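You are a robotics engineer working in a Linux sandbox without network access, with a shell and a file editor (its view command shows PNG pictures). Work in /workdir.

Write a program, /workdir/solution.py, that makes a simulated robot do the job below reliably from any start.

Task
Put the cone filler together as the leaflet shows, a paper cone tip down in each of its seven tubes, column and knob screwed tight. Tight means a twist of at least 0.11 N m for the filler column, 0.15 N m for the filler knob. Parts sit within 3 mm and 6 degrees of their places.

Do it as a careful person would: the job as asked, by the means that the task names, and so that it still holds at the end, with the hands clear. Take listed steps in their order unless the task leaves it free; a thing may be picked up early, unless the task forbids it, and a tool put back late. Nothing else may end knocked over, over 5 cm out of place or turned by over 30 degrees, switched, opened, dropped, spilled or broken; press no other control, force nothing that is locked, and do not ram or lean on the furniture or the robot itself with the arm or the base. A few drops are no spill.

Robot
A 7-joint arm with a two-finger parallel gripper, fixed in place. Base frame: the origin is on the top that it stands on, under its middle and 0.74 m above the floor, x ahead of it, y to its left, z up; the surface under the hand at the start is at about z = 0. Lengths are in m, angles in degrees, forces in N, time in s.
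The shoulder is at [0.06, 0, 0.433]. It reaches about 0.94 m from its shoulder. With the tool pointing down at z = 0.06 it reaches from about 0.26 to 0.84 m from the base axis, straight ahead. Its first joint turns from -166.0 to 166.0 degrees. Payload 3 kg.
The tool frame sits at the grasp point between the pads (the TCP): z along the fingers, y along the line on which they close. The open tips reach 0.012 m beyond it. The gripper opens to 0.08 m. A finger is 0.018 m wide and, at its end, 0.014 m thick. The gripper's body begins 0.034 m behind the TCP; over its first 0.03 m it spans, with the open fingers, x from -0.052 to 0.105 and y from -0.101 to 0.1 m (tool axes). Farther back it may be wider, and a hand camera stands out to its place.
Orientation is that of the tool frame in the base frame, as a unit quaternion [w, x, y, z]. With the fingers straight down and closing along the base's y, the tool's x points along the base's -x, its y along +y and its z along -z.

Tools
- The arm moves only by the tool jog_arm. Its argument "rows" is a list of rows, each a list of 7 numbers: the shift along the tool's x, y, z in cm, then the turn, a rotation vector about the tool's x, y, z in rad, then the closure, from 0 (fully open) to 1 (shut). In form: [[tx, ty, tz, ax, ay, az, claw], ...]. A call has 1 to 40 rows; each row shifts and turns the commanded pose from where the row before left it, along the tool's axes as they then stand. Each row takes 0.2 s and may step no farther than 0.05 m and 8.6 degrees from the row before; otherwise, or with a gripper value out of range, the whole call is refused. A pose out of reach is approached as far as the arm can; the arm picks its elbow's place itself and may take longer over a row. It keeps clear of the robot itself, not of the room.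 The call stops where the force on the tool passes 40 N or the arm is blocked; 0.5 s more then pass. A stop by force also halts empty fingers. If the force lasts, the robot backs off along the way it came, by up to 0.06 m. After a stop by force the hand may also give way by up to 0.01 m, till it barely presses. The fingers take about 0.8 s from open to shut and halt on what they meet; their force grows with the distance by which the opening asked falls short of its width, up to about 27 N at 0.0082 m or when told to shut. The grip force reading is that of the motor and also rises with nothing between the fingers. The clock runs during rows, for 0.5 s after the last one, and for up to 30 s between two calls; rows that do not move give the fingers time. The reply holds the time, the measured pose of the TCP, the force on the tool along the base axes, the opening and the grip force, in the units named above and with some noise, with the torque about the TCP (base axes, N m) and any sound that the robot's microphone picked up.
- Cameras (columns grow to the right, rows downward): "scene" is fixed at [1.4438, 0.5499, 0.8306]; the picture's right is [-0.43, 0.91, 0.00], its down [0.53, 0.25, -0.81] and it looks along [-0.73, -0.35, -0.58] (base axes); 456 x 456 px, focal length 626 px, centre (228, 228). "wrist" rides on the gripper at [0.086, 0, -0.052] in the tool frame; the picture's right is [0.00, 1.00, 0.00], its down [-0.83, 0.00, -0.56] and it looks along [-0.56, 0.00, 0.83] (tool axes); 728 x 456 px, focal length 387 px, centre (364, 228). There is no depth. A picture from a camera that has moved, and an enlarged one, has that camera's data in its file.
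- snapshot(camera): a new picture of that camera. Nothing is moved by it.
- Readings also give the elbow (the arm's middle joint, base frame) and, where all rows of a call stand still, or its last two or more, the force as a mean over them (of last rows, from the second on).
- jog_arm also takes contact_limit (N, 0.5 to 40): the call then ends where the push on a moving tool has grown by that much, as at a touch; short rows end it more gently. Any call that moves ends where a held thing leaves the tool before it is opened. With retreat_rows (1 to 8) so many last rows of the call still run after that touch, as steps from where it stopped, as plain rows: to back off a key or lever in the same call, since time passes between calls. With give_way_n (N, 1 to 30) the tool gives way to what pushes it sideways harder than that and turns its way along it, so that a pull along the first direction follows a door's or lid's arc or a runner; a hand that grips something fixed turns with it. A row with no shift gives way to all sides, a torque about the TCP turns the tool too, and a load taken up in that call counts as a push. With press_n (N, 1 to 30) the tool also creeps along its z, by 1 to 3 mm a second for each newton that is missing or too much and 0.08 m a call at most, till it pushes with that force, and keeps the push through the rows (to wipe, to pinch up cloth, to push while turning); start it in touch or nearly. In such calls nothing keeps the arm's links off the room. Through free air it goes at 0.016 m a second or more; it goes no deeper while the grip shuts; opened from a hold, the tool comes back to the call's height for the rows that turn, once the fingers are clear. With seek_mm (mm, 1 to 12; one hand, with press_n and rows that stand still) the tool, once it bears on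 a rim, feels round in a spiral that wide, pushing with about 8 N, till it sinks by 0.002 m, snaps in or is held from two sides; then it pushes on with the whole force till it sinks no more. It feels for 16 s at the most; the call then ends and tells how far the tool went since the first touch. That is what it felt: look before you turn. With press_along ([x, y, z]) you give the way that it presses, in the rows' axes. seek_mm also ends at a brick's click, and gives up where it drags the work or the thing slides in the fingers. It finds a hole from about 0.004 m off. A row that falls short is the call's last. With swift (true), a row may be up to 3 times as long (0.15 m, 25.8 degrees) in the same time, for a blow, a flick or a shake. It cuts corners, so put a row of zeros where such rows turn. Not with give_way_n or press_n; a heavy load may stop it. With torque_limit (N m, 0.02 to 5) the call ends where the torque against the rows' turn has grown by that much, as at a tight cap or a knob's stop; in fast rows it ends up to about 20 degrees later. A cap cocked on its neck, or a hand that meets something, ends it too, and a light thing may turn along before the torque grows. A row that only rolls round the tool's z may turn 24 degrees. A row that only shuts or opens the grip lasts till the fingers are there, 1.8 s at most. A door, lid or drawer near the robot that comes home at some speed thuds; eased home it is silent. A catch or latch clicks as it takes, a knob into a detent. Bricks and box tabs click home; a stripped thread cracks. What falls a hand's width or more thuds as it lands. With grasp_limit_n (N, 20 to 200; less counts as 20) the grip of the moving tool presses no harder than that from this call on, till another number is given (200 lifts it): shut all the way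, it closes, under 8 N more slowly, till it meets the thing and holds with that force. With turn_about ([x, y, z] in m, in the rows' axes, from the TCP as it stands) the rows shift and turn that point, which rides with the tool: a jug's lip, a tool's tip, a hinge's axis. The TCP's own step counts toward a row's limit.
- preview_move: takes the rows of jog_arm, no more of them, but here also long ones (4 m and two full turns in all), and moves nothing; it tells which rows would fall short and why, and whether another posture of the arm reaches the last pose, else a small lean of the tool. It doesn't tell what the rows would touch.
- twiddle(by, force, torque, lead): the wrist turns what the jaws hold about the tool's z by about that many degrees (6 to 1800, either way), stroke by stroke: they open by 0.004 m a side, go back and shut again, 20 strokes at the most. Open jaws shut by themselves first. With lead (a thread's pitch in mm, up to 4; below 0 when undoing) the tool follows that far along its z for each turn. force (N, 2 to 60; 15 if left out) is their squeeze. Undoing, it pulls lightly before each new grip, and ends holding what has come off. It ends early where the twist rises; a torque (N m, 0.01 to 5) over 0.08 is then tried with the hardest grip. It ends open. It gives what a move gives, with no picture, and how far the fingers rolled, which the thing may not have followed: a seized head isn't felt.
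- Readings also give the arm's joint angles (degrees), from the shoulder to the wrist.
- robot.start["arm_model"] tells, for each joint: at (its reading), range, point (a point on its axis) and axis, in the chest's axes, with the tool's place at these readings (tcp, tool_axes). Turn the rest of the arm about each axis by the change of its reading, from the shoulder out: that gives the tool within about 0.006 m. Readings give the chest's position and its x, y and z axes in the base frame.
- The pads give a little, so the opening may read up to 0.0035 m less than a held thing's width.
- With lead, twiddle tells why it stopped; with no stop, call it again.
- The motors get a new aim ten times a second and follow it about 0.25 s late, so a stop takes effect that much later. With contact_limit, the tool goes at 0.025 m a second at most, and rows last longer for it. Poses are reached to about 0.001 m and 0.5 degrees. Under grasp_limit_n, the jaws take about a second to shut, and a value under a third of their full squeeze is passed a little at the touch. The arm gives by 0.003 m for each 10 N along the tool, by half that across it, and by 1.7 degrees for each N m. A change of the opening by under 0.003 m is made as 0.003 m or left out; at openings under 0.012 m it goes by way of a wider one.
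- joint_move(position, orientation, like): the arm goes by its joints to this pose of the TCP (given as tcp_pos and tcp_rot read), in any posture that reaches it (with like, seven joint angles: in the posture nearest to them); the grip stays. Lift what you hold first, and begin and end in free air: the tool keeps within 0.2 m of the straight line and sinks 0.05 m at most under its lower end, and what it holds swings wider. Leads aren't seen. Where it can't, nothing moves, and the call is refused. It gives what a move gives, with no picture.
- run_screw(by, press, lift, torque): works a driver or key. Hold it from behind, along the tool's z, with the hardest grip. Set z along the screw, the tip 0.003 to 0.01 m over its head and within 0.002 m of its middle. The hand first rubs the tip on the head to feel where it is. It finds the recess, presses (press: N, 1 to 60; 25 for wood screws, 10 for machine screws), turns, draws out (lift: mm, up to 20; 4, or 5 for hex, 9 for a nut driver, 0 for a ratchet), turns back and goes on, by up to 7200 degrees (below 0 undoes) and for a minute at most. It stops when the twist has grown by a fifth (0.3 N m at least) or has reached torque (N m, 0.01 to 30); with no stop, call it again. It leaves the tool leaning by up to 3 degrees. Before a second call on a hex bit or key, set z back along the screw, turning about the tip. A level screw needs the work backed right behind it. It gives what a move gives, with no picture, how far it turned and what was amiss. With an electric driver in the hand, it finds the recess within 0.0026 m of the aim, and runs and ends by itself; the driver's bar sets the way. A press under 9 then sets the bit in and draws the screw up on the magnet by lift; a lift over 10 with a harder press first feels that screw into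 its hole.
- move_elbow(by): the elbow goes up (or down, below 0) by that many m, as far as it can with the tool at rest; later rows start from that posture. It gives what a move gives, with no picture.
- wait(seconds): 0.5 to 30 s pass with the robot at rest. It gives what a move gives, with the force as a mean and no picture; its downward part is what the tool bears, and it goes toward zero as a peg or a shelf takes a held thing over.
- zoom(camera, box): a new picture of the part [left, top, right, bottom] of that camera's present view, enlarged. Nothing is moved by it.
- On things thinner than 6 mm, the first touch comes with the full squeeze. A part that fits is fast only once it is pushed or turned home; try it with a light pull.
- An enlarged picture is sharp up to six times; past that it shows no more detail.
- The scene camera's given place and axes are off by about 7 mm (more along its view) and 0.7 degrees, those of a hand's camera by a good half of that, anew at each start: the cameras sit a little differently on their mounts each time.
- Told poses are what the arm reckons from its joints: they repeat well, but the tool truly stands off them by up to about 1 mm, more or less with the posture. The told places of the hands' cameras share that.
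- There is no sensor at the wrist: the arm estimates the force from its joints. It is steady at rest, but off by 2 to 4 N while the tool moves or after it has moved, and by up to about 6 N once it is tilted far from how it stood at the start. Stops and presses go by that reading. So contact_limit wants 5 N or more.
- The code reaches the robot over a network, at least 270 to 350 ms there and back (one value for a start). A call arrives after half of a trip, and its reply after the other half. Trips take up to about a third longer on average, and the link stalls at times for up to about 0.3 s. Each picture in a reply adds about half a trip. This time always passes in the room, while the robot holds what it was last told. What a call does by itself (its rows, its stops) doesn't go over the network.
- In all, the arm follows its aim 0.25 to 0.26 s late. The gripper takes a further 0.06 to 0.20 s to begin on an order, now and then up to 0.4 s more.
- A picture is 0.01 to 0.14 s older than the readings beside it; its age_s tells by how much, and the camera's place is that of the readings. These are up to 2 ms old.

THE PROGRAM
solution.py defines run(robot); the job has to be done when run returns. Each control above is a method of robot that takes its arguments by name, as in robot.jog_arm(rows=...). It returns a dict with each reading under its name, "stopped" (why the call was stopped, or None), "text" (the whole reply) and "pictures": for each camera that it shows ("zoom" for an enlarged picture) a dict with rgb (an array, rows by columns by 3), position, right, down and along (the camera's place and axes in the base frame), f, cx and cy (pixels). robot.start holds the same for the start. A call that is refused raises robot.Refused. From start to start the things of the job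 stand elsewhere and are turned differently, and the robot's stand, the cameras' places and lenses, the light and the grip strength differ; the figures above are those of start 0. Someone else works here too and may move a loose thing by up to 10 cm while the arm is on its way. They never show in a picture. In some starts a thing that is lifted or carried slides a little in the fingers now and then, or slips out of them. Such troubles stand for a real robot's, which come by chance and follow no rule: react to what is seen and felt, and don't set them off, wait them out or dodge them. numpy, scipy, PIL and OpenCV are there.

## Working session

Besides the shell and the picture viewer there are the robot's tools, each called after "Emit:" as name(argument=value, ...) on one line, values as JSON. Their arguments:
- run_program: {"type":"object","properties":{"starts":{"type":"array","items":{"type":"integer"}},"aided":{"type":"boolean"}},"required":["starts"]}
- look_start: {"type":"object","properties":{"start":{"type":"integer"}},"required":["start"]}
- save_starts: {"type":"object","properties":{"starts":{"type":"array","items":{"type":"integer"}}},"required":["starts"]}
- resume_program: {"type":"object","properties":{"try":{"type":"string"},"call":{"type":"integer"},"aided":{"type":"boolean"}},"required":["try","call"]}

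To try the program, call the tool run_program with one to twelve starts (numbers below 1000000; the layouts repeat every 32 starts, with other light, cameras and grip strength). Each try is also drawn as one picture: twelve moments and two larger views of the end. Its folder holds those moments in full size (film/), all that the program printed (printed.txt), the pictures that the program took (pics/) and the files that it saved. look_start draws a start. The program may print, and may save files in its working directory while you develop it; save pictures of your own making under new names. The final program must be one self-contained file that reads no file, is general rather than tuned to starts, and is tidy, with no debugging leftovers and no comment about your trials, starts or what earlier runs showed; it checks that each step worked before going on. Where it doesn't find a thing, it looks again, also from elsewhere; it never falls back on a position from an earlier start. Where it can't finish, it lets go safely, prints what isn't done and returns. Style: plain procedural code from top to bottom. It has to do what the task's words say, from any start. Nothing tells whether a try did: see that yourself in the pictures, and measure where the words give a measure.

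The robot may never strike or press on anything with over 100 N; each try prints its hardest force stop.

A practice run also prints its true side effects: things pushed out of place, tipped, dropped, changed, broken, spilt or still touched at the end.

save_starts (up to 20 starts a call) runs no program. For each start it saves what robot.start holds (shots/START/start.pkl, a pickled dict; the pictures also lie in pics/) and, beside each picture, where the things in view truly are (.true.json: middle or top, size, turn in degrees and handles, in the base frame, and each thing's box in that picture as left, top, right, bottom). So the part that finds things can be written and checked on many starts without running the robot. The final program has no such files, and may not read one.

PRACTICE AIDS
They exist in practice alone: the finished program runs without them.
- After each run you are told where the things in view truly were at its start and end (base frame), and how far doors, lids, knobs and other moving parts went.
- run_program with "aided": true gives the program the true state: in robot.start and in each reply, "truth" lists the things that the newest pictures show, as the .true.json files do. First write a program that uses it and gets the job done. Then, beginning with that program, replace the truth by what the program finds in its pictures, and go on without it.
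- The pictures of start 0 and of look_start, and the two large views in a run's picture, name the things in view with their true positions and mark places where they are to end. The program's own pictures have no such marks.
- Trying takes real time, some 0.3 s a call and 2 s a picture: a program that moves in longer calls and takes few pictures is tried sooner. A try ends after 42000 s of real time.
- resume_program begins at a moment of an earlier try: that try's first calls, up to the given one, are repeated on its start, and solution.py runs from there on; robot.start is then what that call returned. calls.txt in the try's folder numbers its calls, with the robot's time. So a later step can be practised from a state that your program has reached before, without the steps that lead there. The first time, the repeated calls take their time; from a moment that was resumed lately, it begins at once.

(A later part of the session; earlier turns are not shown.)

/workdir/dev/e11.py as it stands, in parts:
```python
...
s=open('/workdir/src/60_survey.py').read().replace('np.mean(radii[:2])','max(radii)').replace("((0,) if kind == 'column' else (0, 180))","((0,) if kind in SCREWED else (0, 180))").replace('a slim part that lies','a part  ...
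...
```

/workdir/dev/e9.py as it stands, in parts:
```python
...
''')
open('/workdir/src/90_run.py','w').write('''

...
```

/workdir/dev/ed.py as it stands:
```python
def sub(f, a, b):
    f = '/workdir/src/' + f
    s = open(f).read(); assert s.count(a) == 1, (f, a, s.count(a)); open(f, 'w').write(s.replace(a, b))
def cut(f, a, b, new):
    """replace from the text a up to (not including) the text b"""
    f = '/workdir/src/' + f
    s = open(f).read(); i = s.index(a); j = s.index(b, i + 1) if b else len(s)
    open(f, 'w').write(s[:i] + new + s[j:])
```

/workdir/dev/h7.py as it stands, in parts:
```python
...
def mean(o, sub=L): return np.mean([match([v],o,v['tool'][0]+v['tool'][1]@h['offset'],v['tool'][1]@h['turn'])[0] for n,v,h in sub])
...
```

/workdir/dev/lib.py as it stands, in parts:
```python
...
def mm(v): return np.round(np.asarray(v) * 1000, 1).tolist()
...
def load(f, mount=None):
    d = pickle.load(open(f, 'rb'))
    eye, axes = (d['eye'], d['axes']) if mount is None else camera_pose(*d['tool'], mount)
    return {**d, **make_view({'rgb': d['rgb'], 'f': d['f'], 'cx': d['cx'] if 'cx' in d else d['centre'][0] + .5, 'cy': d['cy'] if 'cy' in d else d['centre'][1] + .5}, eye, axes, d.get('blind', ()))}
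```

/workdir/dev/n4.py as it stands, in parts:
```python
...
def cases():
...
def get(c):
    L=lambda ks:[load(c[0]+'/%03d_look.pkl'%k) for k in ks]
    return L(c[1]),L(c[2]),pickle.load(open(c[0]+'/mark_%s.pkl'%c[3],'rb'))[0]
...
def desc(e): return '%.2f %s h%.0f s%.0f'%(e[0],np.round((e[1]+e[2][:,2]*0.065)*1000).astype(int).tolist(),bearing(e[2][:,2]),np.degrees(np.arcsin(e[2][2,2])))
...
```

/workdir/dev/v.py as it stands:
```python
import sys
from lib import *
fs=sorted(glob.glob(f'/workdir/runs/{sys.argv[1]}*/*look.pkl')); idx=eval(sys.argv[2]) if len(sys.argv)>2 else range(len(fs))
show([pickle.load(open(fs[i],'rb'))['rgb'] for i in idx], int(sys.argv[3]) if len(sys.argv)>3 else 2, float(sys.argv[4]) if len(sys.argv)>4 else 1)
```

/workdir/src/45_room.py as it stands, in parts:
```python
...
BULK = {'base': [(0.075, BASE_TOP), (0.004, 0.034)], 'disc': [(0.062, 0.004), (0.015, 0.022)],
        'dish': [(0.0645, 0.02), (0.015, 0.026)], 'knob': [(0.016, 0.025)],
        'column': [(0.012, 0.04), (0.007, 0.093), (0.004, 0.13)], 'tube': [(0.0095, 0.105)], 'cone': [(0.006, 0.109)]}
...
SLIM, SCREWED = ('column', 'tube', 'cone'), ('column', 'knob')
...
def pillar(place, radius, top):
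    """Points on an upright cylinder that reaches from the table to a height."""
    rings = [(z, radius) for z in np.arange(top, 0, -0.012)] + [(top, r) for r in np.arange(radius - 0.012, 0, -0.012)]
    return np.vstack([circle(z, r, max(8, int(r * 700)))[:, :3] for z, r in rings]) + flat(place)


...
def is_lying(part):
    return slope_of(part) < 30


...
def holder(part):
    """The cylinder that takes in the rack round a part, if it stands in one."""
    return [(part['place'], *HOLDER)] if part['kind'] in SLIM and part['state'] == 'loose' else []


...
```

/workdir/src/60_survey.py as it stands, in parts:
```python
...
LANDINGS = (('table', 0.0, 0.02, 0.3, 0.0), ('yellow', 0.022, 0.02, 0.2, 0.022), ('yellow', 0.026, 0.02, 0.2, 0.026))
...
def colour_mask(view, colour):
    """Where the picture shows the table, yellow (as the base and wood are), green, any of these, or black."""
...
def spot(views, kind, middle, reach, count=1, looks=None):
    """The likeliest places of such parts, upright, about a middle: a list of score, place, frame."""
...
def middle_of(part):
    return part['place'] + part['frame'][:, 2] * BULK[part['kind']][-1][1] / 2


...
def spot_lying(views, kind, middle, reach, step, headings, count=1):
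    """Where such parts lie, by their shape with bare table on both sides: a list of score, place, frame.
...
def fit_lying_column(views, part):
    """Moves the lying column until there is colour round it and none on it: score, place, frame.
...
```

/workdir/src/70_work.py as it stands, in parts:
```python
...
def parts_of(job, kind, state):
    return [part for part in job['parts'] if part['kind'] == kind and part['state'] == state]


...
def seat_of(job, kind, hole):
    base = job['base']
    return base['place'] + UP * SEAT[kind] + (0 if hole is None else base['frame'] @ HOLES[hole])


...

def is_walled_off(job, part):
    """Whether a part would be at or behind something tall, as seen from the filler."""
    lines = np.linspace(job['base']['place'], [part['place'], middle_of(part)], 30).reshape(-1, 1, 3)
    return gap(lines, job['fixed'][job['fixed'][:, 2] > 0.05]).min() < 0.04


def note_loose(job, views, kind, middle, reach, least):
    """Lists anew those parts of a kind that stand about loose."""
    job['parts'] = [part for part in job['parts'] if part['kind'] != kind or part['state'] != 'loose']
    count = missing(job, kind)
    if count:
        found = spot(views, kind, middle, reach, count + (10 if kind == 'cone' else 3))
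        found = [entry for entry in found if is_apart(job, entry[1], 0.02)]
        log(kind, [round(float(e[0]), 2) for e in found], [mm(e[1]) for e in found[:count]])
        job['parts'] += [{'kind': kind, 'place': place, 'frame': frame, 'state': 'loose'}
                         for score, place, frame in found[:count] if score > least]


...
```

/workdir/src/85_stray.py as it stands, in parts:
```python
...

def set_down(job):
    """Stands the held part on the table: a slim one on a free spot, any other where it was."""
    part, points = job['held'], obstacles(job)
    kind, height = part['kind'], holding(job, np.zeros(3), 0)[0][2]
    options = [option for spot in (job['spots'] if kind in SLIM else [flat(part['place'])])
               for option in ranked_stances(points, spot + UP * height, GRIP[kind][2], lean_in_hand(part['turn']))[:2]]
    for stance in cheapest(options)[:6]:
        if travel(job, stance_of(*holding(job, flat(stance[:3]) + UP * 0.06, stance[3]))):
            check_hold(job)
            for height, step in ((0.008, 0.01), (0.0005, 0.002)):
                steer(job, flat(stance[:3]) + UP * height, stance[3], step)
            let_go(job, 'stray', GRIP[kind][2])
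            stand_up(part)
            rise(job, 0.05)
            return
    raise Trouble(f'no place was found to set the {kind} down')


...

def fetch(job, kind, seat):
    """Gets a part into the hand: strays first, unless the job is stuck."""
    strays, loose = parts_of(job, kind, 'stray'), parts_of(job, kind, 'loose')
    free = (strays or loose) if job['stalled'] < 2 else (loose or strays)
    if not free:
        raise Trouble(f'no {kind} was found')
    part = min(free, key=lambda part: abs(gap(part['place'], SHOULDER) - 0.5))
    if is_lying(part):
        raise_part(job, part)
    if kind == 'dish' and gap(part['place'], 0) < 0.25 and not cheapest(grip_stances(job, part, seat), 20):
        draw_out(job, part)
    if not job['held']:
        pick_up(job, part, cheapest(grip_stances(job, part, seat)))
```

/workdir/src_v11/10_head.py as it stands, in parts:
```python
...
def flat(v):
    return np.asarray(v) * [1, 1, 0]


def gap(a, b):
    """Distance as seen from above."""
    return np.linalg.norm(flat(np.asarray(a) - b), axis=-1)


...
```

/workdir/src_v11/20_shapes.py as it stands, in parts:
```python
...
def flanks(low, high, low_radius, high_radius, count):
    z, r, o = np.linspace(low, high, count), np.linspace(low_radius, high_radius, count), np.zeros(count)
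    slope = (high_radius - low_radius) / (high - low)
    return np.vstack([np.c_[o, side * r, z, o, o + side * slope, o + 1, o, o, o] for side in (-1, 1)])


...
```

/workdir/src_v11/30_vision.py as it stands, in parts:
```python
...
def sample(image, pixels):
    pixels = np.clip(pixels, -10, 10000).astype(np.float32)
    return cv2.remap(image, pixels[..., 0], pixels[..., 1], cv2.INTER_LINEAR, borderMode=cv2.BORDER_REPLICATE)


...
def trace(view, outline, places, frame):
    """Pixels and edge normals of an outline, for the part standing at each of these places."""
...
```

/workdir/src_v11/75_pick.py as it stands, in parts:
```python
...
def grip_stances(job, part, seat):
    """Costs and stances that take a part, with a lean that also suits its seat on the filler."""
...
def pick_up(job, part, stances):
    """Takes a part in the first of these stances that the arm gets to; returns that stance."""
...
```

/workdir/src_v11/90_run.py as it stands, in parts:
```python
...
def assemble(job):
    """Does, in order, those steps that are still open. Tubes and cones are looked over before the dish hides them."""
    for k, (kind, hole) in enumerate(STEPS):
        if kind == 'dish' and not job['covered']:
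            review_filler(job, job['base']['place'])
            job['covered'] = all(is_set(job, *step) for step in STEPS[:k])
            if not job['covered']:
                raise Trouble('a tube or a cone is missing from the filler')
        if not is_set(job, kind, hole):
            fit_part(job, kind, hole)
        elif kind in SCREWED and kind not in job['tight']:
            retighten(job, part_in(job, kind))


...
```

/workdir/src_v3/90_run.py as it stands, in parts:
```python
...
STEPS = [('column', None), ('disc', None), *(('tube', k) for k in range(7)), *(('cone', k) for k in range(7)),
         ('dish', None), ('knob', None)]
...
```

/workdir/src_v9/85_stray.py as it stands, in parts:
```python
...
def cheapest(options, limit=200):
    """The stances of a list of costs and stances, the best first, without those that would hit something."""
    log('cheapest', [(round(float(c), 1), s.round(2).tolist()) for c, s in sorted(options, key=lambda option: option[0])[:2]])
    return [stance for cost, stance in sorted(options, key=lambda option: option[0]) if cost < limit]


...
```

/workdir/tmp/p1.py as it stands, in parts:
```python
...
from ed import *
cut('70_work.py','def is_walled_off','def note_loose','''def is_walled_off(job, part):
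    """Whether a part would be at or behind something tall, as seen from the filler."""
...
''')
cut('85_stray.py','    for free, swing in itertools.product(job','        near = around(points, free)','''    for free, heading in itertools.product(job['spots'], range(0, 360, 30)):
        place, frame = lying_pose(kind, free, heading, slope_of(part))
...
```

```bash
cd /workdir; for r in 066_start33 068_start42; do echo == $r; grep -n "stray\|cheapest\|grips\|TROUBLE\|sight\|NOT \w\|STEP\|held\|SEATED" runs/$r/log.txt | cut -c1-220; done; for r in 067_start49 069_start51 070_start52; do echo == $r; grep -n "stray\|cheapest\|TROUBLE\|sight\|SEATED" runs/$r/log.txt | cut -c1-200; done
```

```text
== 066_start33
53:stray knob 0.79 [195.5, -598.4, 12.5] False
60:stray column 0.86 [166.7, -557.4, 26.7] -12
62:STEP column None
63:cheapest [(2.7, [0.17, -0.56, 0.03, -11.83, 0.0]), (2.7, [0.17, -0.56, 0.03, -11.83, 15.0])]
69:sight column 0.7 [-1.3, 0.9, 0.0] [105.9, -544.0, 49.6]
72:sight column 0.69 [0.6, 0.7, 0.0] [106.5, -543.3, 49.6]
76:cheapest [(17.2, [-0.04, -0.42, 0.03, -60.0, 0.0]), (17.5, [-0.04, -0.42, 0.03, -30.0, 0.0])]
85:cheapest [(260.8, [-0.03, -0.43, 0.02, -60.05, 35.0]), (1578.2, [-0.03, -0.43, 0.02, -60.05, 40.0])]
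87:TROUBLE the column is out of reach
142:stray knob 0.85 [195.5, -598.3, 12.5] False
149:stray column 0.73 [-60.0, -435.4, 11.3] -44
151:STEP column None
152:cheapest [(49.5, [-0.05, -0.45, 0.02, -44.17, 35.0]), (295.0, [-0.05, -0.45, 0.02, -44.17, 40.0])]
153:cheapest [(3.2, [-0.06, -0.44, 0.02, -44.17, 30.0]), (3.2, [-0.05, -0.45, 0.02, -44.17, 15.0])]
160:sight column 0.79 [1.7, -0.6, 0.0] [-104.7, -390.9, 17.5]
163:sight column 0.81 [0.2, -0.6, 0.0] [-104.5, -391.5, 17.5]
167:cheapest [(14.4, [-0.03, -0.63, 0.02, -30.0, 30.0]), (17.9, [-0.05, -0.58, 0.02, -60.0, 30.0])]
176:cheapest [(2.8, [-0.02, -0.64, 0.02, -30.39, 35.0]), (76.8, [-0.02, -0.64, 0.02, -30.39, 40.0])]
182:sight column 0.74 [-1.9, 2.9, 0.0] [-88.4, -594.1, 15.4]
185:sight column 0.7 [-0.5, 0.3, 0.0] [-88.9, -593.7, 15.4]
189:cheapest [(9.4, [-0.05, -0.58, 0.08, -244.8, -60.06]), (18.6, [-0.06, -0.53, 0.08, -258.83, -60.06])]
198:held column 2 score 0.36 moved [-2.3, 0.3, 1.3] turned [-0.1 -1.3  0.2] offset [63.7, 0.3, 51.1] SLID
203:grips [(1.1, [-161.0, 0.0]), (1.1, [-149.0, 0.0]), (1.2, [-173.0, 0.0])]
204:cheapest [(1.1, [-0.05, -0.58, 0.1, -160.79, 0.0]), (1.1, [-0.05, -0.58, 0.1, -148.79, 0.0])]
213:sight column 0.63 [-0.0, 0.0, -0.0] [-50.5, -579.4, -0.0]
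216:sight column 0.57 [-0.0, -0.1, -0.0] [-50.5, -579.6, -0.0]
227:held column 1 score 0.64 moved [-0.5, 0.3, 0.6] turned [-0.3 -0.2 -0. ] offset [-0.2, 0.3, 97.8] 
232:held column 1 score 0.58 moved [-0.4, -0.1, 0.1] turned [ 0.1 -0.2  0. ] offset [-0.6, 0.2, 97.9] 
236:  #195 jog_ t420 [69.9, -529.2, 124.5, 7.2, 0.4] q [-88, 30, -1, 130, 1, 20, -96] F [-0.5, 0.2, 2.2] M [0.16, 0.0, 0.1] w 0.0132 42.2 NOT stopped in row 8: the force on the tool changed by as much as was asked; the c
238:  #197 jog_ t423 [69.8, -529.5, 124.4, 7.2, 0.4] q [-88, 30, -1, 129, 1, 20, -96] F [-0.6, -0.7, 0.5] M [0.22, -0.02, 0.06] w 0.0132 41.8 NOT stopped in row 4: the force on the tool changed by as much as was asked; t
256:  #210 twid t538 [69.6, -528.9, 118.4, -59.0, 0.4] q [-69, 33, -17, 128, 24, 22, -47] F [-0.7, 0.2, 0.8] M [0.09, 0.01, 0.03] w 0.022 0.0 NOT the twist at the wrist rose to the torque asked for
261:  #215 jog_ t546 [68.7, -529.3, 119.4, 6.1, 0.2] q [-84, 31, -5, 129, 7, 20, -100] F [0.6, 0.1, 1.4] M [0.03, 0.05, -0.12] w 0.0132 42.1 NOT stopped in row 2: the torque grew by the amount asked; the commanded pose i
265:SEATED column 0.64 [0.2, 0.1, -0.1] 0.2
== 068_start42
55:stray knob 0.9 [421.2, 193.4, 12.5] False
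62:stray column 0.67 [399.4, -106.5, 17.9] 1
64:STEP column None
65:cheapest [(13611773.6, [0.42, -0.11, 0.03, 0.54, 35.0]), (13611786.2, [0.42, -0.11, 0.03, 0.54, 40.0])]
66:cheapest [(185668.6, [0.42, -0.11, 0.03, 0.54, 0.0]), (185668.7, [0.42, -0.11, 0.03, 180.54, 0.0])]
68:TROUBLE the column is out of reach
123:stray knob 0.9 [421.3, 193.5, 12.5] False
130:stray column 0.68 [532.1, 111.4, 87.0] False
132:STEP column None
133:grips [(1.0, [13.0, 0.0]), (1.1, [25.0, 0.0]), (1.1, [1.0, 0.0])]
134:cheapest [(1.0, [0.53, 0.11, 0.12, 13.28, 0.0]), (1.1, [0.53, 0.11, 0.12, 25.28, 0.0])]
139:sight column 0.66 [-0.1, -0.1, 0.0] [532.1, 111.3, 22.0]
142:sight column 0.63 [0.0, 0.2, 0.0] [532.1, 111.5, 22.0]
154:held column 1 score 0.62 moved [-0.3, -0.5, 0.7] turned [ 0.1 -0.   0. ] offset [-0.3, -0.5, 97.9] 
159:held column 1 score 0.56 moved [-0.2, 0.1, 0.2] turned [-0.1 -0.   0. ] offset [-0.6, -0.3, 98.1] 
163:  #140 jog_ t323 [525.9, 47.7, 124.4, -258.0, 0.0] q [5, 25, 1, 141, -1, 14, -95] F [-1.5, 1.3, -2.6] M [0.14, -0.27, 0.0] w 0.0131 40.8 NOT stopped in row 7: the force on the tool changed by as much as was asked; th
165:  #142 jog_ t326 [525.6, 47.5, 124.5, -258.1, 0.0] q [5, 25, 1, 141, -1, 14, -95] F [-0.4, -1.0, -1.0] M [0.19, -0.17, 0.01] w 0.0131 40.7 NOT stopped in row 4: the force on the tool changed by as much as was asked; 
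183:  #155 twid t441 [525.7, 48.3, 119.2, -4.9, 0.2] q [11, 26, -4, 141, 7, 14, 6] F [-0.6, 0.3, -1.7] M [0.02, -0.16, -0.09] w 0.0221 0.1 NOT the twist at the wrist rose to the torque asked for
188:  #160 jog_ t452 [525.8, 48.4, 119.6, 82.5, 0.2] q [-9, 27, 11, 140, -21, 14, -61] F [0.6, -1.6, -0.8] M [0.2, 0.03, -0.03] w 0.0131 41.5 NOT stopped in row 11: the torque grew by the amount asked; the commanded pose
192:SEATED column 0.66 [0.6, -0.0, 0.5] -7.0
== 067_start49
54:stray knob 0.91 [397.0, 318.2, 12.5] False
61:stray column 0.84 [215.7, 480.7, 27.8] 153
64:cheapest [(0.2, [0.2, 0.49, 0.03, 153.24, 0.0]), (0.2, [0.2, 0.49, 0.03, 333.24, 0.0])]
70:sight column 0.78 [11.3, -6.6, 0.0] [283.9, 445.5, 40.7]
73:sight column 0.71 [-14.7, 6.2, 0.0] [269.2, 451.7, 40.7]
77:cheapest [(2.4, [0.26, 0.58, 0.02, 150.0, 0.0]), (2.7, [0.26, 0.59, 0.02, 270.0, 0.0])]
87:cheapest [(1.8, [0.26, 0.58, 0.02, 149.7, 35.0]), (2.6, [0.26, 0.58, 0.02, 149.7, 40.0])]
94:sight column 0.8 [1.2, -2.4, 0.0] [331.3, 536.0, 15.4]
97:sight column 0.75 [-1.1, 0.4, 0.0] [330.2, 536.4, 15.4]
101:cheapest [(14.5, [0.27, 0.57, 0.08, -62.52, -60.01]), (14.7, [0.26, 0.61, 0.08, 35.56, -60.01])]
114:cheapest [(0.9, [0.27, 0.57, 0.1, 69.53, 0.0]), (1.0, [0.27, 0.57, 0.1, 57.53, 0.0])]
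122:sight column 0.71 [1.4, -1.4, -0.0] [275.1, 571.0, -0.0]
125:sight column 0.74 [-0.0, -0.0, -0.0] [275.0, 570.9, -0.0]
174:SEATED column 0.71 [0.0, -0.4, 0.4] 10.5
== 069_start51
53:stray column 0.79 [396.0, 251.3, 87.0] False
60:stray knob 0.42 [286.9, 452.1, 12.5] False
61:stray knob 0.36 [284.0, 454.6, 12.8] 64
62:stray knob 0.21 [291.6, 439.0, 15.7] -40
70:stray knob 0.16 [191.7, -65.2, 12.5] False
71:stray knob 0.11 [207.6, -78.6, 12.8] -28
72:stray knob 0.0 [179.7, -76.5, 14.8] 145
81:stray knob 0.42 [286.7, 452.3, 12.5] False
82:stray knob 0.33 [284.1, 454.6, 12.8] 64
83:stray knob 0.21 [309.8, 462.2, 15.7] -40
91:stray knob 0.87 [316.4, -94.5, 12.5] False
95:cheapest [(1.4, [0.4, 0.25, 0.12, 36.8, 0.0]), (1.5, [0.4, 0.25, 0.12, 24.8, 0.0])]
100:sight column 0.75 [-0.0, -0.3, -0.0] [395.9, 251.0, 22.0]
103:sight column 0.7 [-0.0, 0.3, 0.0] [395.9, 251.3, 22.0]
152:SEATED column 0.74 [-0.2, -0.4, 0.1] 8.2
== 070_start52
53:stray knob 0.77 [484.7, 371.2, 12.5] False
60:stray column 0.74 [459.3, 23.6, 13.8] -36
63:cheapest [(2.9, [0.47, 0.01, 0.02, -35.89, 35.0]), (3.6, [0.47, 0.01, 0.02, -35.89, 40.0])]
64:cheapest [(2.9, [0.47, 0.01, 0.02, -35.89, 35.0]), (3.6, [0.47, 0.01, 0.02, -35.89, 40.0])]
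70:sight column 0.65 [-7.7, 7.2, 0.0] [399.0, 68.8, 18.5]
73:sight column 0.66 [-0.1, -0.1, 0.0] [398.9, 68.7, 18.5]
77:cheapest [(4.2, [0.58, 0.21, 0.08, 177.66, -59.0]), (4.3, [0.58, 0.21, 0.08, 165.66, -59.0])]
92:cheapest [(1.3, [0.58, 0.21, 0.1, 21.61, 0.0]), (1.4, [0.58, 0.21, 0.1, 33.61, 0.0])]
100:sight column 0.76 [0.5, 0.4, -0.0] [580.8, 206.5, -0.0]
103:sight column 0.77 [0.4, -0.2, 0.0] [581.2, 206.3, 0.0]
153:SEATED column 0.73 [0.1, -0.6, 0.3] -5.7
```

```bash
cd /workdir; sed -n 55,62p runs/068_start42/log.txt | cut -c1-120; cd dev; python3 v.py 068_start42 "[13,14,0,1]" 2 0.8
```

```text
stray knob 0.9 [421.2, 193.4, 12.5] False
way 10.7 0.202 58.3
  #83 join t187 [382.7, -78.6, 198.9, -57.9, 10.1] q [-42, -2, 29, 163, 18, 28, 27] F [0.0, 0.6, 0.1] M [0.05, 0.11, 0.0
  look 13
way 12.0 0.199 58.3
  #85 join t190 [432.5, -86.1, 198.5, -138.0, 10.0] q [-38, 3, 28, 161, 32, 12, 96] F [1.7, -1.3, 0.2] M [0.01, 0.22, -0
  look 14
stray column 0.67 [399.4, -106.5, 17.9] 1
```

View /workdir/tmp/m.png

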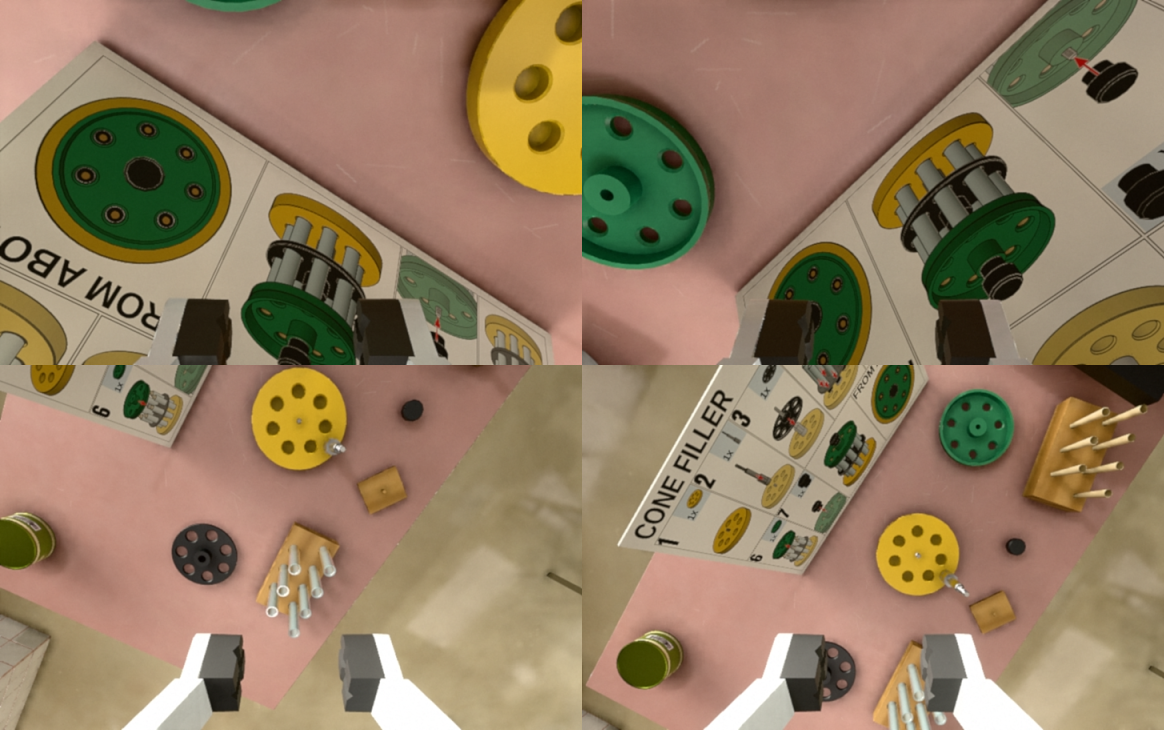

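```bash
cd /workdir/dev; export OMP_NUM_THREADS=1 OPENBLAS_NUM_THREADS=1; ls ../runs/068_start42/mark*; cat > q1.py <<'EOF'
from lib import *
job=pickle.load(open(sorted(glob.glob('/workdir/runs/068_start42/mark_stock*.pkl'),key=len)[0],'rb'))[0]
p=[p for p in job['parts'] if p['kind']=='column'][0]
print(p, is_walled_off(job,p))
for z in (0.03,0.05,0.11):
    T=job['fixed'][job['fixed'][:,2]>z]
    print(z,[round(gap(T,p['place']+p['frame'][:,2]*a).min()*1000) for a in (0,0.065,0.13)])
far=[load('/workdir/runs/068_start42/%03d_look.pkl'%k) for k in range(4)]
job['parts']=[q for q in job['parts'] if q is not p]
mid=job['base']['place']
for looks in LANDINGS: print([(round(e[0],2),mm(e[1])) for e in spot(far,'column',mid,0.5,10,looks)[:3]])
for e in spot_lying(far,'column',mid,0.5,0.002,np.arange(0,360,4),8):
    g={'kind':'column','place':e[1],'frame':e[2]}; print(round(e[0],2),mm(middle_of(g)),is_walled_off(job,g))
EOF
python3 q1.py
```

```text
../runs/068_start42/mark_column.pkl
../runs/068_start42/mark_stock122.pkl
../runs/068_start42/mark_stock86.pkl
../runs/068_start42/mark_trouble87.pkl
{'kind': 'column', 'place': array([ 0.33446979, -0.10714409,  0.01541906]), 'frame': array([[ 3.78733710e-02, -9.35166679e-03,  9.99238787e-01],
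       [ 3.54194634e-04,  9.99956272e-01,  9.34495682e-03],
       [-9.99282484e-01,  0.00000000e+00,  3.78750271e-02]]), 'state': 'stray'} False
0.03 [39, 45, 46]
0.05 [53, 55, 56]
0.11 [75, 83, 86]
[(np.float64(0.35), [701.8, 139.5, 0.0]), (np.float64(0.29), [328.4, -98.6, 0.0]), (np.float64(0.28), [494.3, -119.3, 0.0])]
[(np.float64(0.48), [531.7, 110.8, 22.0]), (np.float64(0.35), [702.3, 140.7, 22.0]), (np.float64(0.35), [555.0, 27.4, 22.0])]
[(np.float64(0.44), [531.7, 110.8, 26.0]), (np.float64(0.36), [555.0, 28.1, 26.0]), (np.float64(0.34), [755.7, 190.1, 26.0])]
0.48 [403.7, -111.9, 9.8] False
0.41 [509.7, -113.9, 9.8] False
0.4 [451.7, -111.9, 9.8] False
0.39 [331.7, -107.9, 9.8] False
0.38 [607.7, -117.9, 9.8] False
0.38 [247.7, -125.9, 9.8] True
0.36 [553.7, -115.9, 9.8] False
0.34 [367.7, -109.9, 9.8] False
```

```bash
cd /workdir/dev; export OMP_NUM_THREADS=1 OPENBLAS_NUM_THREADS=1; cat > q2.py <<'EOF'
from n4 import *
ENDS=[flanks(-0.03,-0.015,0.003,0.003,4),flanks(0.137,0.15,0.003,0.003,4)]
def ends(views,e):
    return [round(float(np.mean([sample(colour_mask(v,'any'),trace(v,E,e[1][None],e[2])[0]) for v in views])),2) for E in ENDS]
def one(c):
    far,close,job=get(c); base=job['base']['place']; out=c[0][-7:]
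    F=spot_lying(far,'column',base,0.5,0.002,np.arange(0,360,4),6)
    for e in F:
        g={'kind':'column','place':e[1],'frame':e[2]}
        R=[(fit_lying_column(vs,g),vs) for vs in (close[:2],close[1:])]
        if max(r[0] for r,_ in R)>0.5: out+='\n  '+desc(e)+' far ends %s'%ends(far,e)+' -> '+' | '.join(desc(r)+str(ends(vs,r)) for r,vs in R)
    return out
if __name__=='__main__':
    cv2.setNumThreads(1)
    for r,ks,m in (('068_start42',(13,14),'stock86'),('066_start33',(13,14),None),('067_start49',(13,14),None),('070_start52',(13,14),None),('065_start32',(13,14),None)):
        f=f'/workdir/runs/{r}/mark_{m}.pkl' if m else sorted(glob.glob(f'/workdir/runs/{r}/mark_stock*'),key=lambda s:(len(s),s))[0]
        p=[p for p in pickle.load(open(f,'rb'))[0]['parts'] if p['kind']=='column'][0]
        vs=[load(f'/workdir/runs/{r}/%03d_look.pkl'%k) for k in ks]; e=fit_lying_column(vs,p); print(r,desc(e),ends(vs,e))
    with Pool(2) as p:
        for o in p.imap(one,cases()): print(o,flush=True)
EOF
timeout 570 python3 q2.py
```

```text
068_start42 0.68 [397, -106, 19] h4 s12 [0.5, 0.24]
066_start33 0.85 [167, -557, 27] h-12 s-21 [0.94, 1.0]
067_start49 0.84 [216, 481, 28] h153 s-12 [0.62, 1.0]
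070_start52 0.74 [459, 24, 14] h-36 s-4 [1.0, 0.0]
065_start32 0.80 [458, 86, 33] h-103 s-4 [1.0, 0.97]
start32
  0.61 [456, 87, 10] h-100 s-5 far ends [1.0, 0.96] -> 0.79 [457, 84, 32] h-103 s-8[1.0, 0.9] | 0.81 [458, 86, 32] h-102 s-5[1.0, 0.95]
  0.45 [574, -147, 10] h-176 s-5 far ends [1.0, 0.62] -> 0.63 [577, -144, 11] h-173 s-4[0.98, 0.5] | 0.30 [575, -145, 10] h-176 s-2[1.0, 0.75]
  0.44 [640, -137, 10] h12 s-5 far ends [0.72, 0.5] -> 0.54 [628, -135, 11] h13 s4[0.0, 0.5] | 0.35 [635, -135, 9] h7 s-4[0.5, 0.53]
  0.42 [538, -153, 10] h12 s-5 far ends [0.99, 0.5] -> 0.55 [564, -146, 11] h11 s-2[0.0, 0.55] | 0.24 [544, -149, 10] h12 s-1[0.46, 0.73]
start33
  0.57 [171, -559, 10] h-12 s-5 far ends [1.0, 1.0] -> 0.84 [168, -559, 26] h-12 s-21[1.0, 1.0] | 0.87 [170, -558, 24] h-11 s-23[0.95, 1.0]
  0.45 [-123, -373, 10] h-80 s-5 far ends [0.71, 0.57] -> 0.73 [-119, -376, 13] h-65 s31[0.0, 0.01] | 0.66 [-122, -364, 11] h-82 s1[0.56, 0.25]
  0.40 [-111, -473, 10] h-84 s-5 far ends [0.41, 0.49] -> 0.68 [-110, -471, 11] h-78 s7[0.26, 0.48] | 0.62 [-113, -472, 5] h-80 s4[0.75, 0.41]
  0.40 [-103, -569, 10] h96 s-5 far ends [1.0, 0.38] -> 0.71 [-102, -569, 10] h93 s0[1.0, 0.4] | 0.61 [-104, -566, 5] h91 s4[1.0, 0.44]
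  0.40 [-129, -309, 10] h92 s-5 far ends [0.71, 0.62] -> 0.39 [-129, -317, 6] h97 s-6[0.4, 0.0] | 0.54 [-127, -312, 11] h94 s-8[0.67, 0.2]
start35
  0.46 [229, 180, 10] h0 s-5 far ends [0.75, 0.43] -> 0.57 [250, 184, 1] h-12 s13[0.0, 0.25] | 0.52 [246, 176, 12] h0 s-2[0.06, 0.27]
  0.45 [325, 180, 10] h-176 s-5 far ends [0.71, 0.74] -> 0.65 [331, 185, 2] h-171 s7[0.04, 0.1] | 0.65 [326, 183, 6] h-170 s6[0.25, 0.29]
  0.44 [431, 182, 10] h-176 s-5 far ends [1.0, 0.5] -> 0.55 [429, 183, 8] h-179 s-5[0.5, 0.46] | 0.54 [432, 184, 6] h-179 s-4[0.44, 0.5]
  0.43 [395, 180, 10] h-4 s-5 far ends [1.0, 0.59] -> 0.73 [393, 184, 6] h-1 s-5[0.5, 0.5] | 0.71 [394, 183, 8] h1 s-7[0.5, 0.49]
  0.39 [489, 182, 10] h-4 s-5 far ends [0.99, 0.55] -> 0.56 [492, 181, 9] h-0 s-5[0.5, 0.42] | 0.50 [485, 181, 10] h-4 s2[0.21, 0.08]
  0.39 [265, 178, 10] h0 s-5 far ends [0.1, 0.46] -> 0.65 [270, 181, 6] h-6 s5[0.0, 0.25] | 0.62 [278, 178, 11] h3 s-6[0.5, 0.47]
start38
  0.70 [303, -208, 10] h132 s-5 far ends [1.0, 0.75] -> 0.84 [301, -207, 9] h136 s-8[1.0, 1.0] | 0.84 [301, -207, 10] h135 s-8[1.0, 1.0]
  0.41 [453, 76, 10] h-4 s-5 far ends [1.0, 0.56] -> 0.65 [453, 80, 5] h2 s-9[1.0, 0.5] | 0.50 [449, 77, 9] h-4 s-4[1.0, 0.75]
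  0.41 [387, 78, 10] h-176 s-5 far ends [0.99, 0.54] -> 0.68 [392, 78, 6] h-176 s2[0.0, 0.12] | 0.64 [399, 79, 5] h-176 s3[0.6, 0.26]
start42
  0.47 [408, -112, 10] h0 s-5 far ends [0.97, 0.51] -> 0.65 [423, -111, 8] h18 s30[0.0, 0.25] | 0.58 [414, -111, 8] h-2 s-5[0.25, 0.33]
  0.41 [454, -112, 10] h176 s-5 far ends [0.58, 0.42] -> 0.69 [448, -111, 10] h179 s-12[0.8, 0.34] | 0.69 [447, -111, 10] h176 s-5[0.69, 0.5]
  0.40 [510, -114, 10] h0 s-5 far ends [0.53, 0.5] -> 0.67 [508, -114, 9] h-1 s-2[0.37, 0.29] | 0.62 [512, -115, 6] h-3 s-6[0.47, 0.46]
  0.39 [332, -108, 10] h172 s-5 far ends [0.75, 0.83] -> 0.39 [356, -104, 19] h167 s20[0.22, 0.29] | 0.52 [342, -107, 8] h176 s-4[0.48, 0.45]
  0.38 [624, -120, 10] h0 s-5 far ends [0.96, 1.0] -> 0.66 [615, -121, 5] h-4 s-8[0.5, 1.0] | 0.56 [623, -120, 8] h-7 s-13[0.62, 1.0]
start44
  0.41 [401, 73, 10] h-8 s-5 far ends [1.0, 0.51] -> 0.75 [404, 75, 8] h-6 s-1[0.52, 0.03] | 0.50 [402, 75, 8] h-8 s0[0.58, 0.51]
start48
  0.57 [325, -93, 10] h104 s-5 far ends [0.89, 1.0] -> 0.81 [326, -92, 13] h109 s-11[1.0, 1.0] | 0.80 [326, -92, 14] h108 s-11[1.0, 1.0]
start49
  0.51 [214, 482, 10] h152 s-5 far ends [1.0, 0.99] -> 0.81 [214, 482, 27] h153 s-12[1.0, 1.0] | 0.82 [214, 482, 27] h153 s-13[1.0, 1.0]
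  0.42 [522, 332, 10] h-144 s-5 far ends [0.5, 0.61] -> 0.71 [516, 328, 13] h-144 s-2[0.67, 0.5] | 0.68 [525, 333, 10] h-147 s4[0.38, 0.31]
  0.41 [488, 302, 10] h44 s-5 far ends [0.75, 0.56] -> 0.63 [485, 302, 12] h40 s-4[0.5, 0.05] | 0.63 [486, 300, 7] h42 s0[0.45, 0.03]
  0.39 [442, 266, 10] h-144 s-5 far ends [0.88, 0.41] -> 0.60 [444, 268, 11] h-143 s-1[0.5, 0.22] | 0.54 [447, 269, 8] h-144 s1[0.41, 0.06]
  0.36 [654, 440, 10] h44 s-5 far ends [0.62, 0.5] -> 0.49 [654, 436, 5] h39 s-8[0.6, 0.98] | 0.66 [649, 435, 10] h38 s-8[0.44, 0.95]
  0.36 [412, 242, 10] h44 s-5 far ends [0.25, 0.81] -> 0.66 [415, 246, 11] h42 s-2[0.05, 0.5] | 0.64 [416, 245, 10] h41 s-3[0.13, 0.63]
start51
  0.44 [303, 443, 10] h-124 s-5 far ends [0.49, 0.5] -> 0.59 [309, 451, 8] h-128 s-5[0.5, 0.19] | 0.66 [294, 427, 11] h-119 s7[0.0, 0.33]
  0.38 [231, -125, 10] h-108 s-5 far ends [0.75, 0.56] -> 0.23 [229, -125, 24] h-112 s-0[0.13, 0.22] | 0.51 [239, -126, 19] h-81 s28[0.5, 0.5]
  0.38 [347, 499, 10] h48 s-5 far ends [1.0, 0.64] -> 0.57 [350, 500, 9] h50 s-3[0.5, 0.48] | 0.58 [348, 494, 12] h51 s-4[0.5, 0.33]
start52
  0.47 [461, 24, 10] h-36 s-5 far ends [0.75, 0.0] -> 0.73 [462, 22, 11] h-35 s-5[1.0, 0.0] | 0.75 [462, 23, 4] h-36 s-9[1.0, 0.0]
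  0.42 [331, 444, 10] h-120 s-5 far ends [0.96, 0.68] -> 0.63 [321, 431, 4] h-102 s24[0.0, 0.25] | 0.56 [330, 442, 6] h-117 s17[0.0, 0.31]
  0.39 [277, 364, 10] h-124 s-5 far ends [0.46, 0.46] -> 0.69 [274, 368, 1] h-120 s4[0.01, 0.29] | 0.46 [280, 372, 6] h-117 s7[0.6, 0.71]
start53
  0.41 [560, 98, 10] h-140 s-5 far ends [1.0, 0.51] -> 0.67 [559, 92, 0] h-136 s-10[0.87, 0.42] | 0.61 [564, 103, 6] h-141 s-0[1.0, 0.75]
  0.40 [528, 68, 10] h44 s-5 far ends [0.67, 0.24] -> 0.55 [530, 68, 4] h42 s-8[0.5, 0.35] | 0.41 [530, 73, 8] h41 s-8[0.75, 0.18]
  0.39 [606, 142, 10] h44 s-5 far ends [0.45, 0.42] -> 0.65 [609, 135, -4] h40 s-10[0.23, 0.43] | 0.64 [609, 143, 4] h45 s0[0.06, 0.45]
  0.38 [680, 208, 10] h-140 s-5 far ends [1.0, 0.5] -> 0.67 [679, 192, -15] h-143 s8[0.22, 0.18] | 0.62 [679, 208, 5] h-140 s-0[0.5, 0.32]
  0.36 [478, 24, 10] h-144 s-5 far ends [0.97, 0.63] -> 0.54 [485, 26, 2] h-140 s-3[0.5, 0.25] | 0.29 [474, 29, 16] h-139 s-5[0.3, 0.5]
start72
  0.60 [208, -522, 10] h-152 s-5 far ends [1.0, 1.0] -> 0.80 [205, -523, 24] h-150 s1[1.0, 1.0] | 0.82 [204, -523, 25] h-150 s1[1.0, 1.0]
  0.37 [-124, -592, 10] h-88 s-5 far ends [0.71, 1.0] -> 0.53 [-124, -586, 13] h-97 s-17[0.75, 1.0] | 0.21 [-124, -574, 11] h-86 s-1[0.93, 1.0]
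start19
  0.45 [303, 443, 10] h-124 s-5 far ends [0.73, 0.5] -> 0.69 [306, 445, 9] h-110 s31[0.0, 0.25] | 0.65 [295, 430, 9] h-126 s-2[0.03, 0.45]
  0.40 [281, 413, 10] h48 s-5 far ends [1.0, 0.5] -> 0.69 [287, 419, 10] h53 s-10[0.99, 0.35] | 0.67 [288, 419, 11] h51 s-6[0.98, 0.5]
```

```bash
cd /workdir; python3 - <<'EOF'
import sys; sys.path.insert(0,'/workdir/dev')
from ed import *
cut('70_work.py','def is_walled_off','def note_loose','''def is_walled_off(job, part):
    """Whether a part would be at or behind something tall, as seen from the filler. A lying one needs more room."""
    line = np.linspace(job['base']['place'], middle_of(part), 30)
    return gap(line[:, None], job['fixed'][job['fixed'][:, 2] > 0.11]).min() < (0.095 if is_lying(part) else 0.05)


''')
EOF
cd dev; export OMP_NUM_THREADS=1 OPENBLAS_NUM_THREADS=1; python3 q1.py | tail -9; python3 v.py 062_start17 "[0,1,2,3]" 2 0.8
```

```text
[(np.float64(0.44), [531.7, 110.8, 26.0]), (np.float64(0.36), [555.0, 28.1, 26.0]), (np.float64(0.34), [755.7, 190.1, 26.0])]
0.48 [403.7, -111.9, 9.8] True
0.41 [509.7, -113.9, 9.8] True
0.4 [451.7, -111.9, 9.8] True
0.39 [331.7, -107.9, 9.8] True
0.38 [607.7, -117.9, 9.8] True
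0.38 [247.7, -125.9, 9.8] True
0.36 [553.7, -115.9, 9.8] True
0.34 [367.7, -109.9, 9.8] True
```

View /workdir/tmp/m.png

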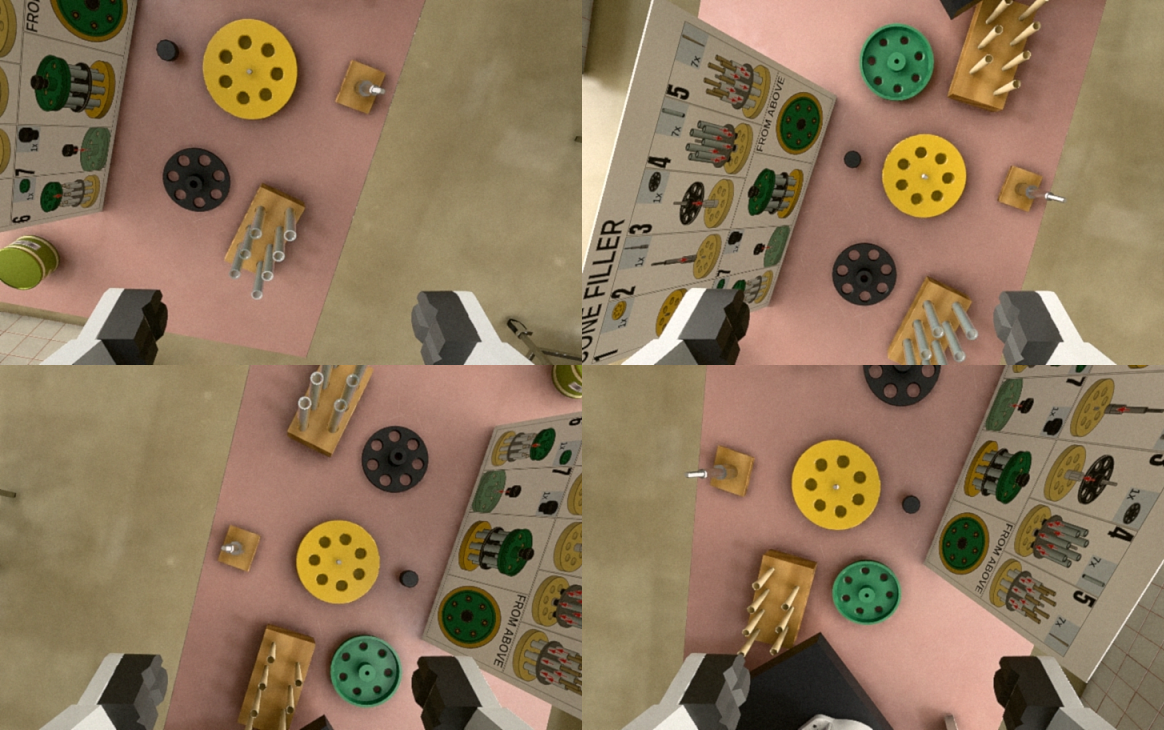

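```bash
cd /workdir/dev; export OMP_NUM_THREADS=1 OPENBLAS_NUM_THREADS=1; cat > q3.py <<'EOF'
from lib import *
from multiprocessing import Pool
def one(f):
    job=pickle.load(open(f,'rb'))[0]
    ks=parts_of(job,'knob','loose')
    if not ks: return f+' none'
    k=ks[0]; seat=seat_of(job,'knob',None)
    later={**job,'parts':[job['base'],k],'fixed':np.vstack([job['fixed'],pillar(seat,BULK['dish'][0][0],seat[2])]+[pillar(*c) for p in job['parts'] for c in holder(p)])}
    later2={**job,'fixed':np.vstack([job['fixed'],pillar(seat,BULK['dish'][0][0],seat[2])])}
    b=lambda j:min(((round(float(c),1),s[3:].round().tolist()) for c,s in grip_stances(j,k,seat)),default=None)
    return '%s d%.0f now %s later %s later+all %s'%(f.split('/')[3],gap(k['place'],seat)*1000,b(job),b(later),b(later2))
fs={}
for f in sorted(glob.glob('/workdir/runs/0[456]*/mark_survey.pkl')): fs[int(f.split('start')[1].split('/')[0])%32]=f
if __name__=='__main__':
    with Pool(2) as p:
        for o in p.imap(one,[fs[k] for k in sorted(fs)]+['/workdir/runs/062_start17/mark_survey.pkl','/workdir/runs/062_start17/mark_stock117.pkl','/workdir/runs/062_start17/mark_stock503.pkl']): print(o,flush=True)
EOF
timeout 570 python3 q3.py
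```

```text
063_start32 d146 now (1.5, [4.0, 0.0]) later (2.7, [52.0, 0.0]) later+all (2.7, [52.0, 0.0])
063_start33 d143 now (4.1, [-65.0, 0.0]) later (8.0, [-233.0, 0.0]) later+all (263.5, [-173.0, -14.0])
061_start98 d237 now (4.1, [-207.0, 0.0]) later (2.3, [-27.0, 0.0]) later+all (5.0, [-207.0, 0.0])
063_start35 d316 now (6.6, [90.0, 0.0]) later (3.1, [-90.0, 0.0]) later+all (7.4, [90.0, 0.0])
057_start164 d144 now (2.6, [8.0, 0.0]) later (3.4, [-4.0, 0.0]) later+all (4.0, [8.0, 0.0])
057_start37 d175 now (0.7, [-0.0, 0.0]) later (2.7, [108.0, 0.0]) later+all (2.7, [108.0, 0.0])
063_start38 d235 now (4.9, [34.0, 0.0]) later (2.7, [34.0, 0.0]) later+all (5.7, [34.0, 0.0])
050_start71 d173 now (17.0, [-9.0, 0.0]) later (6.1, [183.0, 0.0]) later+all (17.8, [-9.0, 0.0])
057_start168 d306 now (7.6, [-174.0, 0.0]) later (3.4, [6.0, 0.0]) later+all (8.4, [-162.0, 0.0])
057_start41 d152 now (1.0, [-59.0, 0.0]) later (5.9, [85.0, 7.0]) later+all (5.9, [85.0, 7.0])
063_start42 d178 now (1.6, [52.0, 0.0]) later (1.9, [-8.0, 0.0]) later+all (2.7, [-68.0, 0.0])
061_start107 d156 now (10.8, [-86.0, 0.0]) later (4.3, [-134.0, 0.0]) later+all (19.8, [-122.0, 0.0])
063_start44 d223 now (2.5, [8.0, 0.0]) later (2.6, [-4.0, 0.0]) later+all (3.4, [8.0, 0.0])
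057_start141 d266 now (1.6, [-22.0, 0.0]) later (1.9, [2.0, 0.0]) later+all (2.4, [-22.0, 0.0])
056_start46 d157 now (0.7, [-79.0, 0.0]) later (3.6, [65.0, 0.0]) later+all (3.6, [65.0, 0.0])
057_start47 d268 now (4.0, [-69.0, 0.0]) later (2.9, [99.0, 0.0]) later+all (4.8, [-69.0, 0.0])
063_start48 d221 now (4.7, [-47.0, 0.0]) later (2.1, [-11.0, 0.0]) later+all (5.5, [-47.0, 0.0])
063_start49 d132 now (1.3, [-41.0, 0.0]) later (9.4, [127.0, 0.0]) later+all (9.4, [127.0, 0.0])
062_start18 d169 now (1.9, [136.0, 0.0]) later (2.3, [-32.0, 0.0]) later+all (5.4, [-80.0, 0.0])
063_start51 d365 now (10.9, [136.0, 0.0]) later (8.0, [-44.0, 7.0]) later+all (11.7, [136.0, 0.0])
063_start52 d181 now (0.8, [41.0, 0.0]) later (2.5, [5.0, 0.0]) later+all (3.0, [-139.0, 0.0])
063_start53 d258 now (1.2, [5.0, 0.0]) later (1.9, [5.0, 0.0]) later+all (2.0, [5.0, 0.0])
062_start17 d132 now (1.4, [-41.0, 0.0]) later (34.8, [115.0, 0.0]) later+all (34.8, [115.0, 0.0])
/workdir/runs/062_start17/mark_stock117.pkl none
/workdir/runs/062_start17/mark_stock503.pkl none
```

```bash
cd /workdir; python3 - <<'EOF'
import sys; sys.path.insert(0,'/workdir/dev')
from ed import *
sub('85_stray.py','''def set_down(job):
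    """Stands the held part on the table: a slim one on a free spot, any other where it was."""
''','''def set_down(job, spots=()):
    """Stands the held part on one of these spots; given none, a slim one on any free spot and any other where it was."""
''')
sub('85_stray.py',"for spot in (job['spots'] if kind in SLIM else [flat(part['place'])])","for spot in spots or (job['spots'] if kind in SLIM else [flat(part['place'])])")
sub('85_stray.py','''def fetch(job, kind, seat):''','''def make_room(job):
    """Moves the knob aside if it will be hard to get at once the filler stands at its full height."""
    seat = seat_of(job, 'knob', None)
    finished = {**job, 'parts': [], 'fixed': np.vstack([job['fixed'], pillar(seat, BULK['dish'][0][0], seat[2])])}
    spots = [spot for spot in job['spots'] if gap(spot, seat) > 0.15]
    for knob in parts_of(job, 'knob', 'loose') + parts_of(job, 'knob', 'stray'):
        if spots and not is_lying(knob) and not cheapest(grip_stances(finished, knob, seat), 12):
            stances = cheapest(grip_stances(job, knob, seat), 8)
            if stances:
                pick_up(job, knob, stances)
                set_down(job, spots)


def fetch(job, kind, seat):''')
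sub('90_run.py','''    for k, (kind, hole) in enumerate(STEPS):
        if kind == 'dish' and not''','''    if not job['held'] and job['stalled'] < 2:
        make_room(job)
    for k, (kind, hole) in enumerate(STEPS):
        if kind == 'dish' and not''')
EOF
python3 dev/mk.py y1
```

```text
(no output)
```

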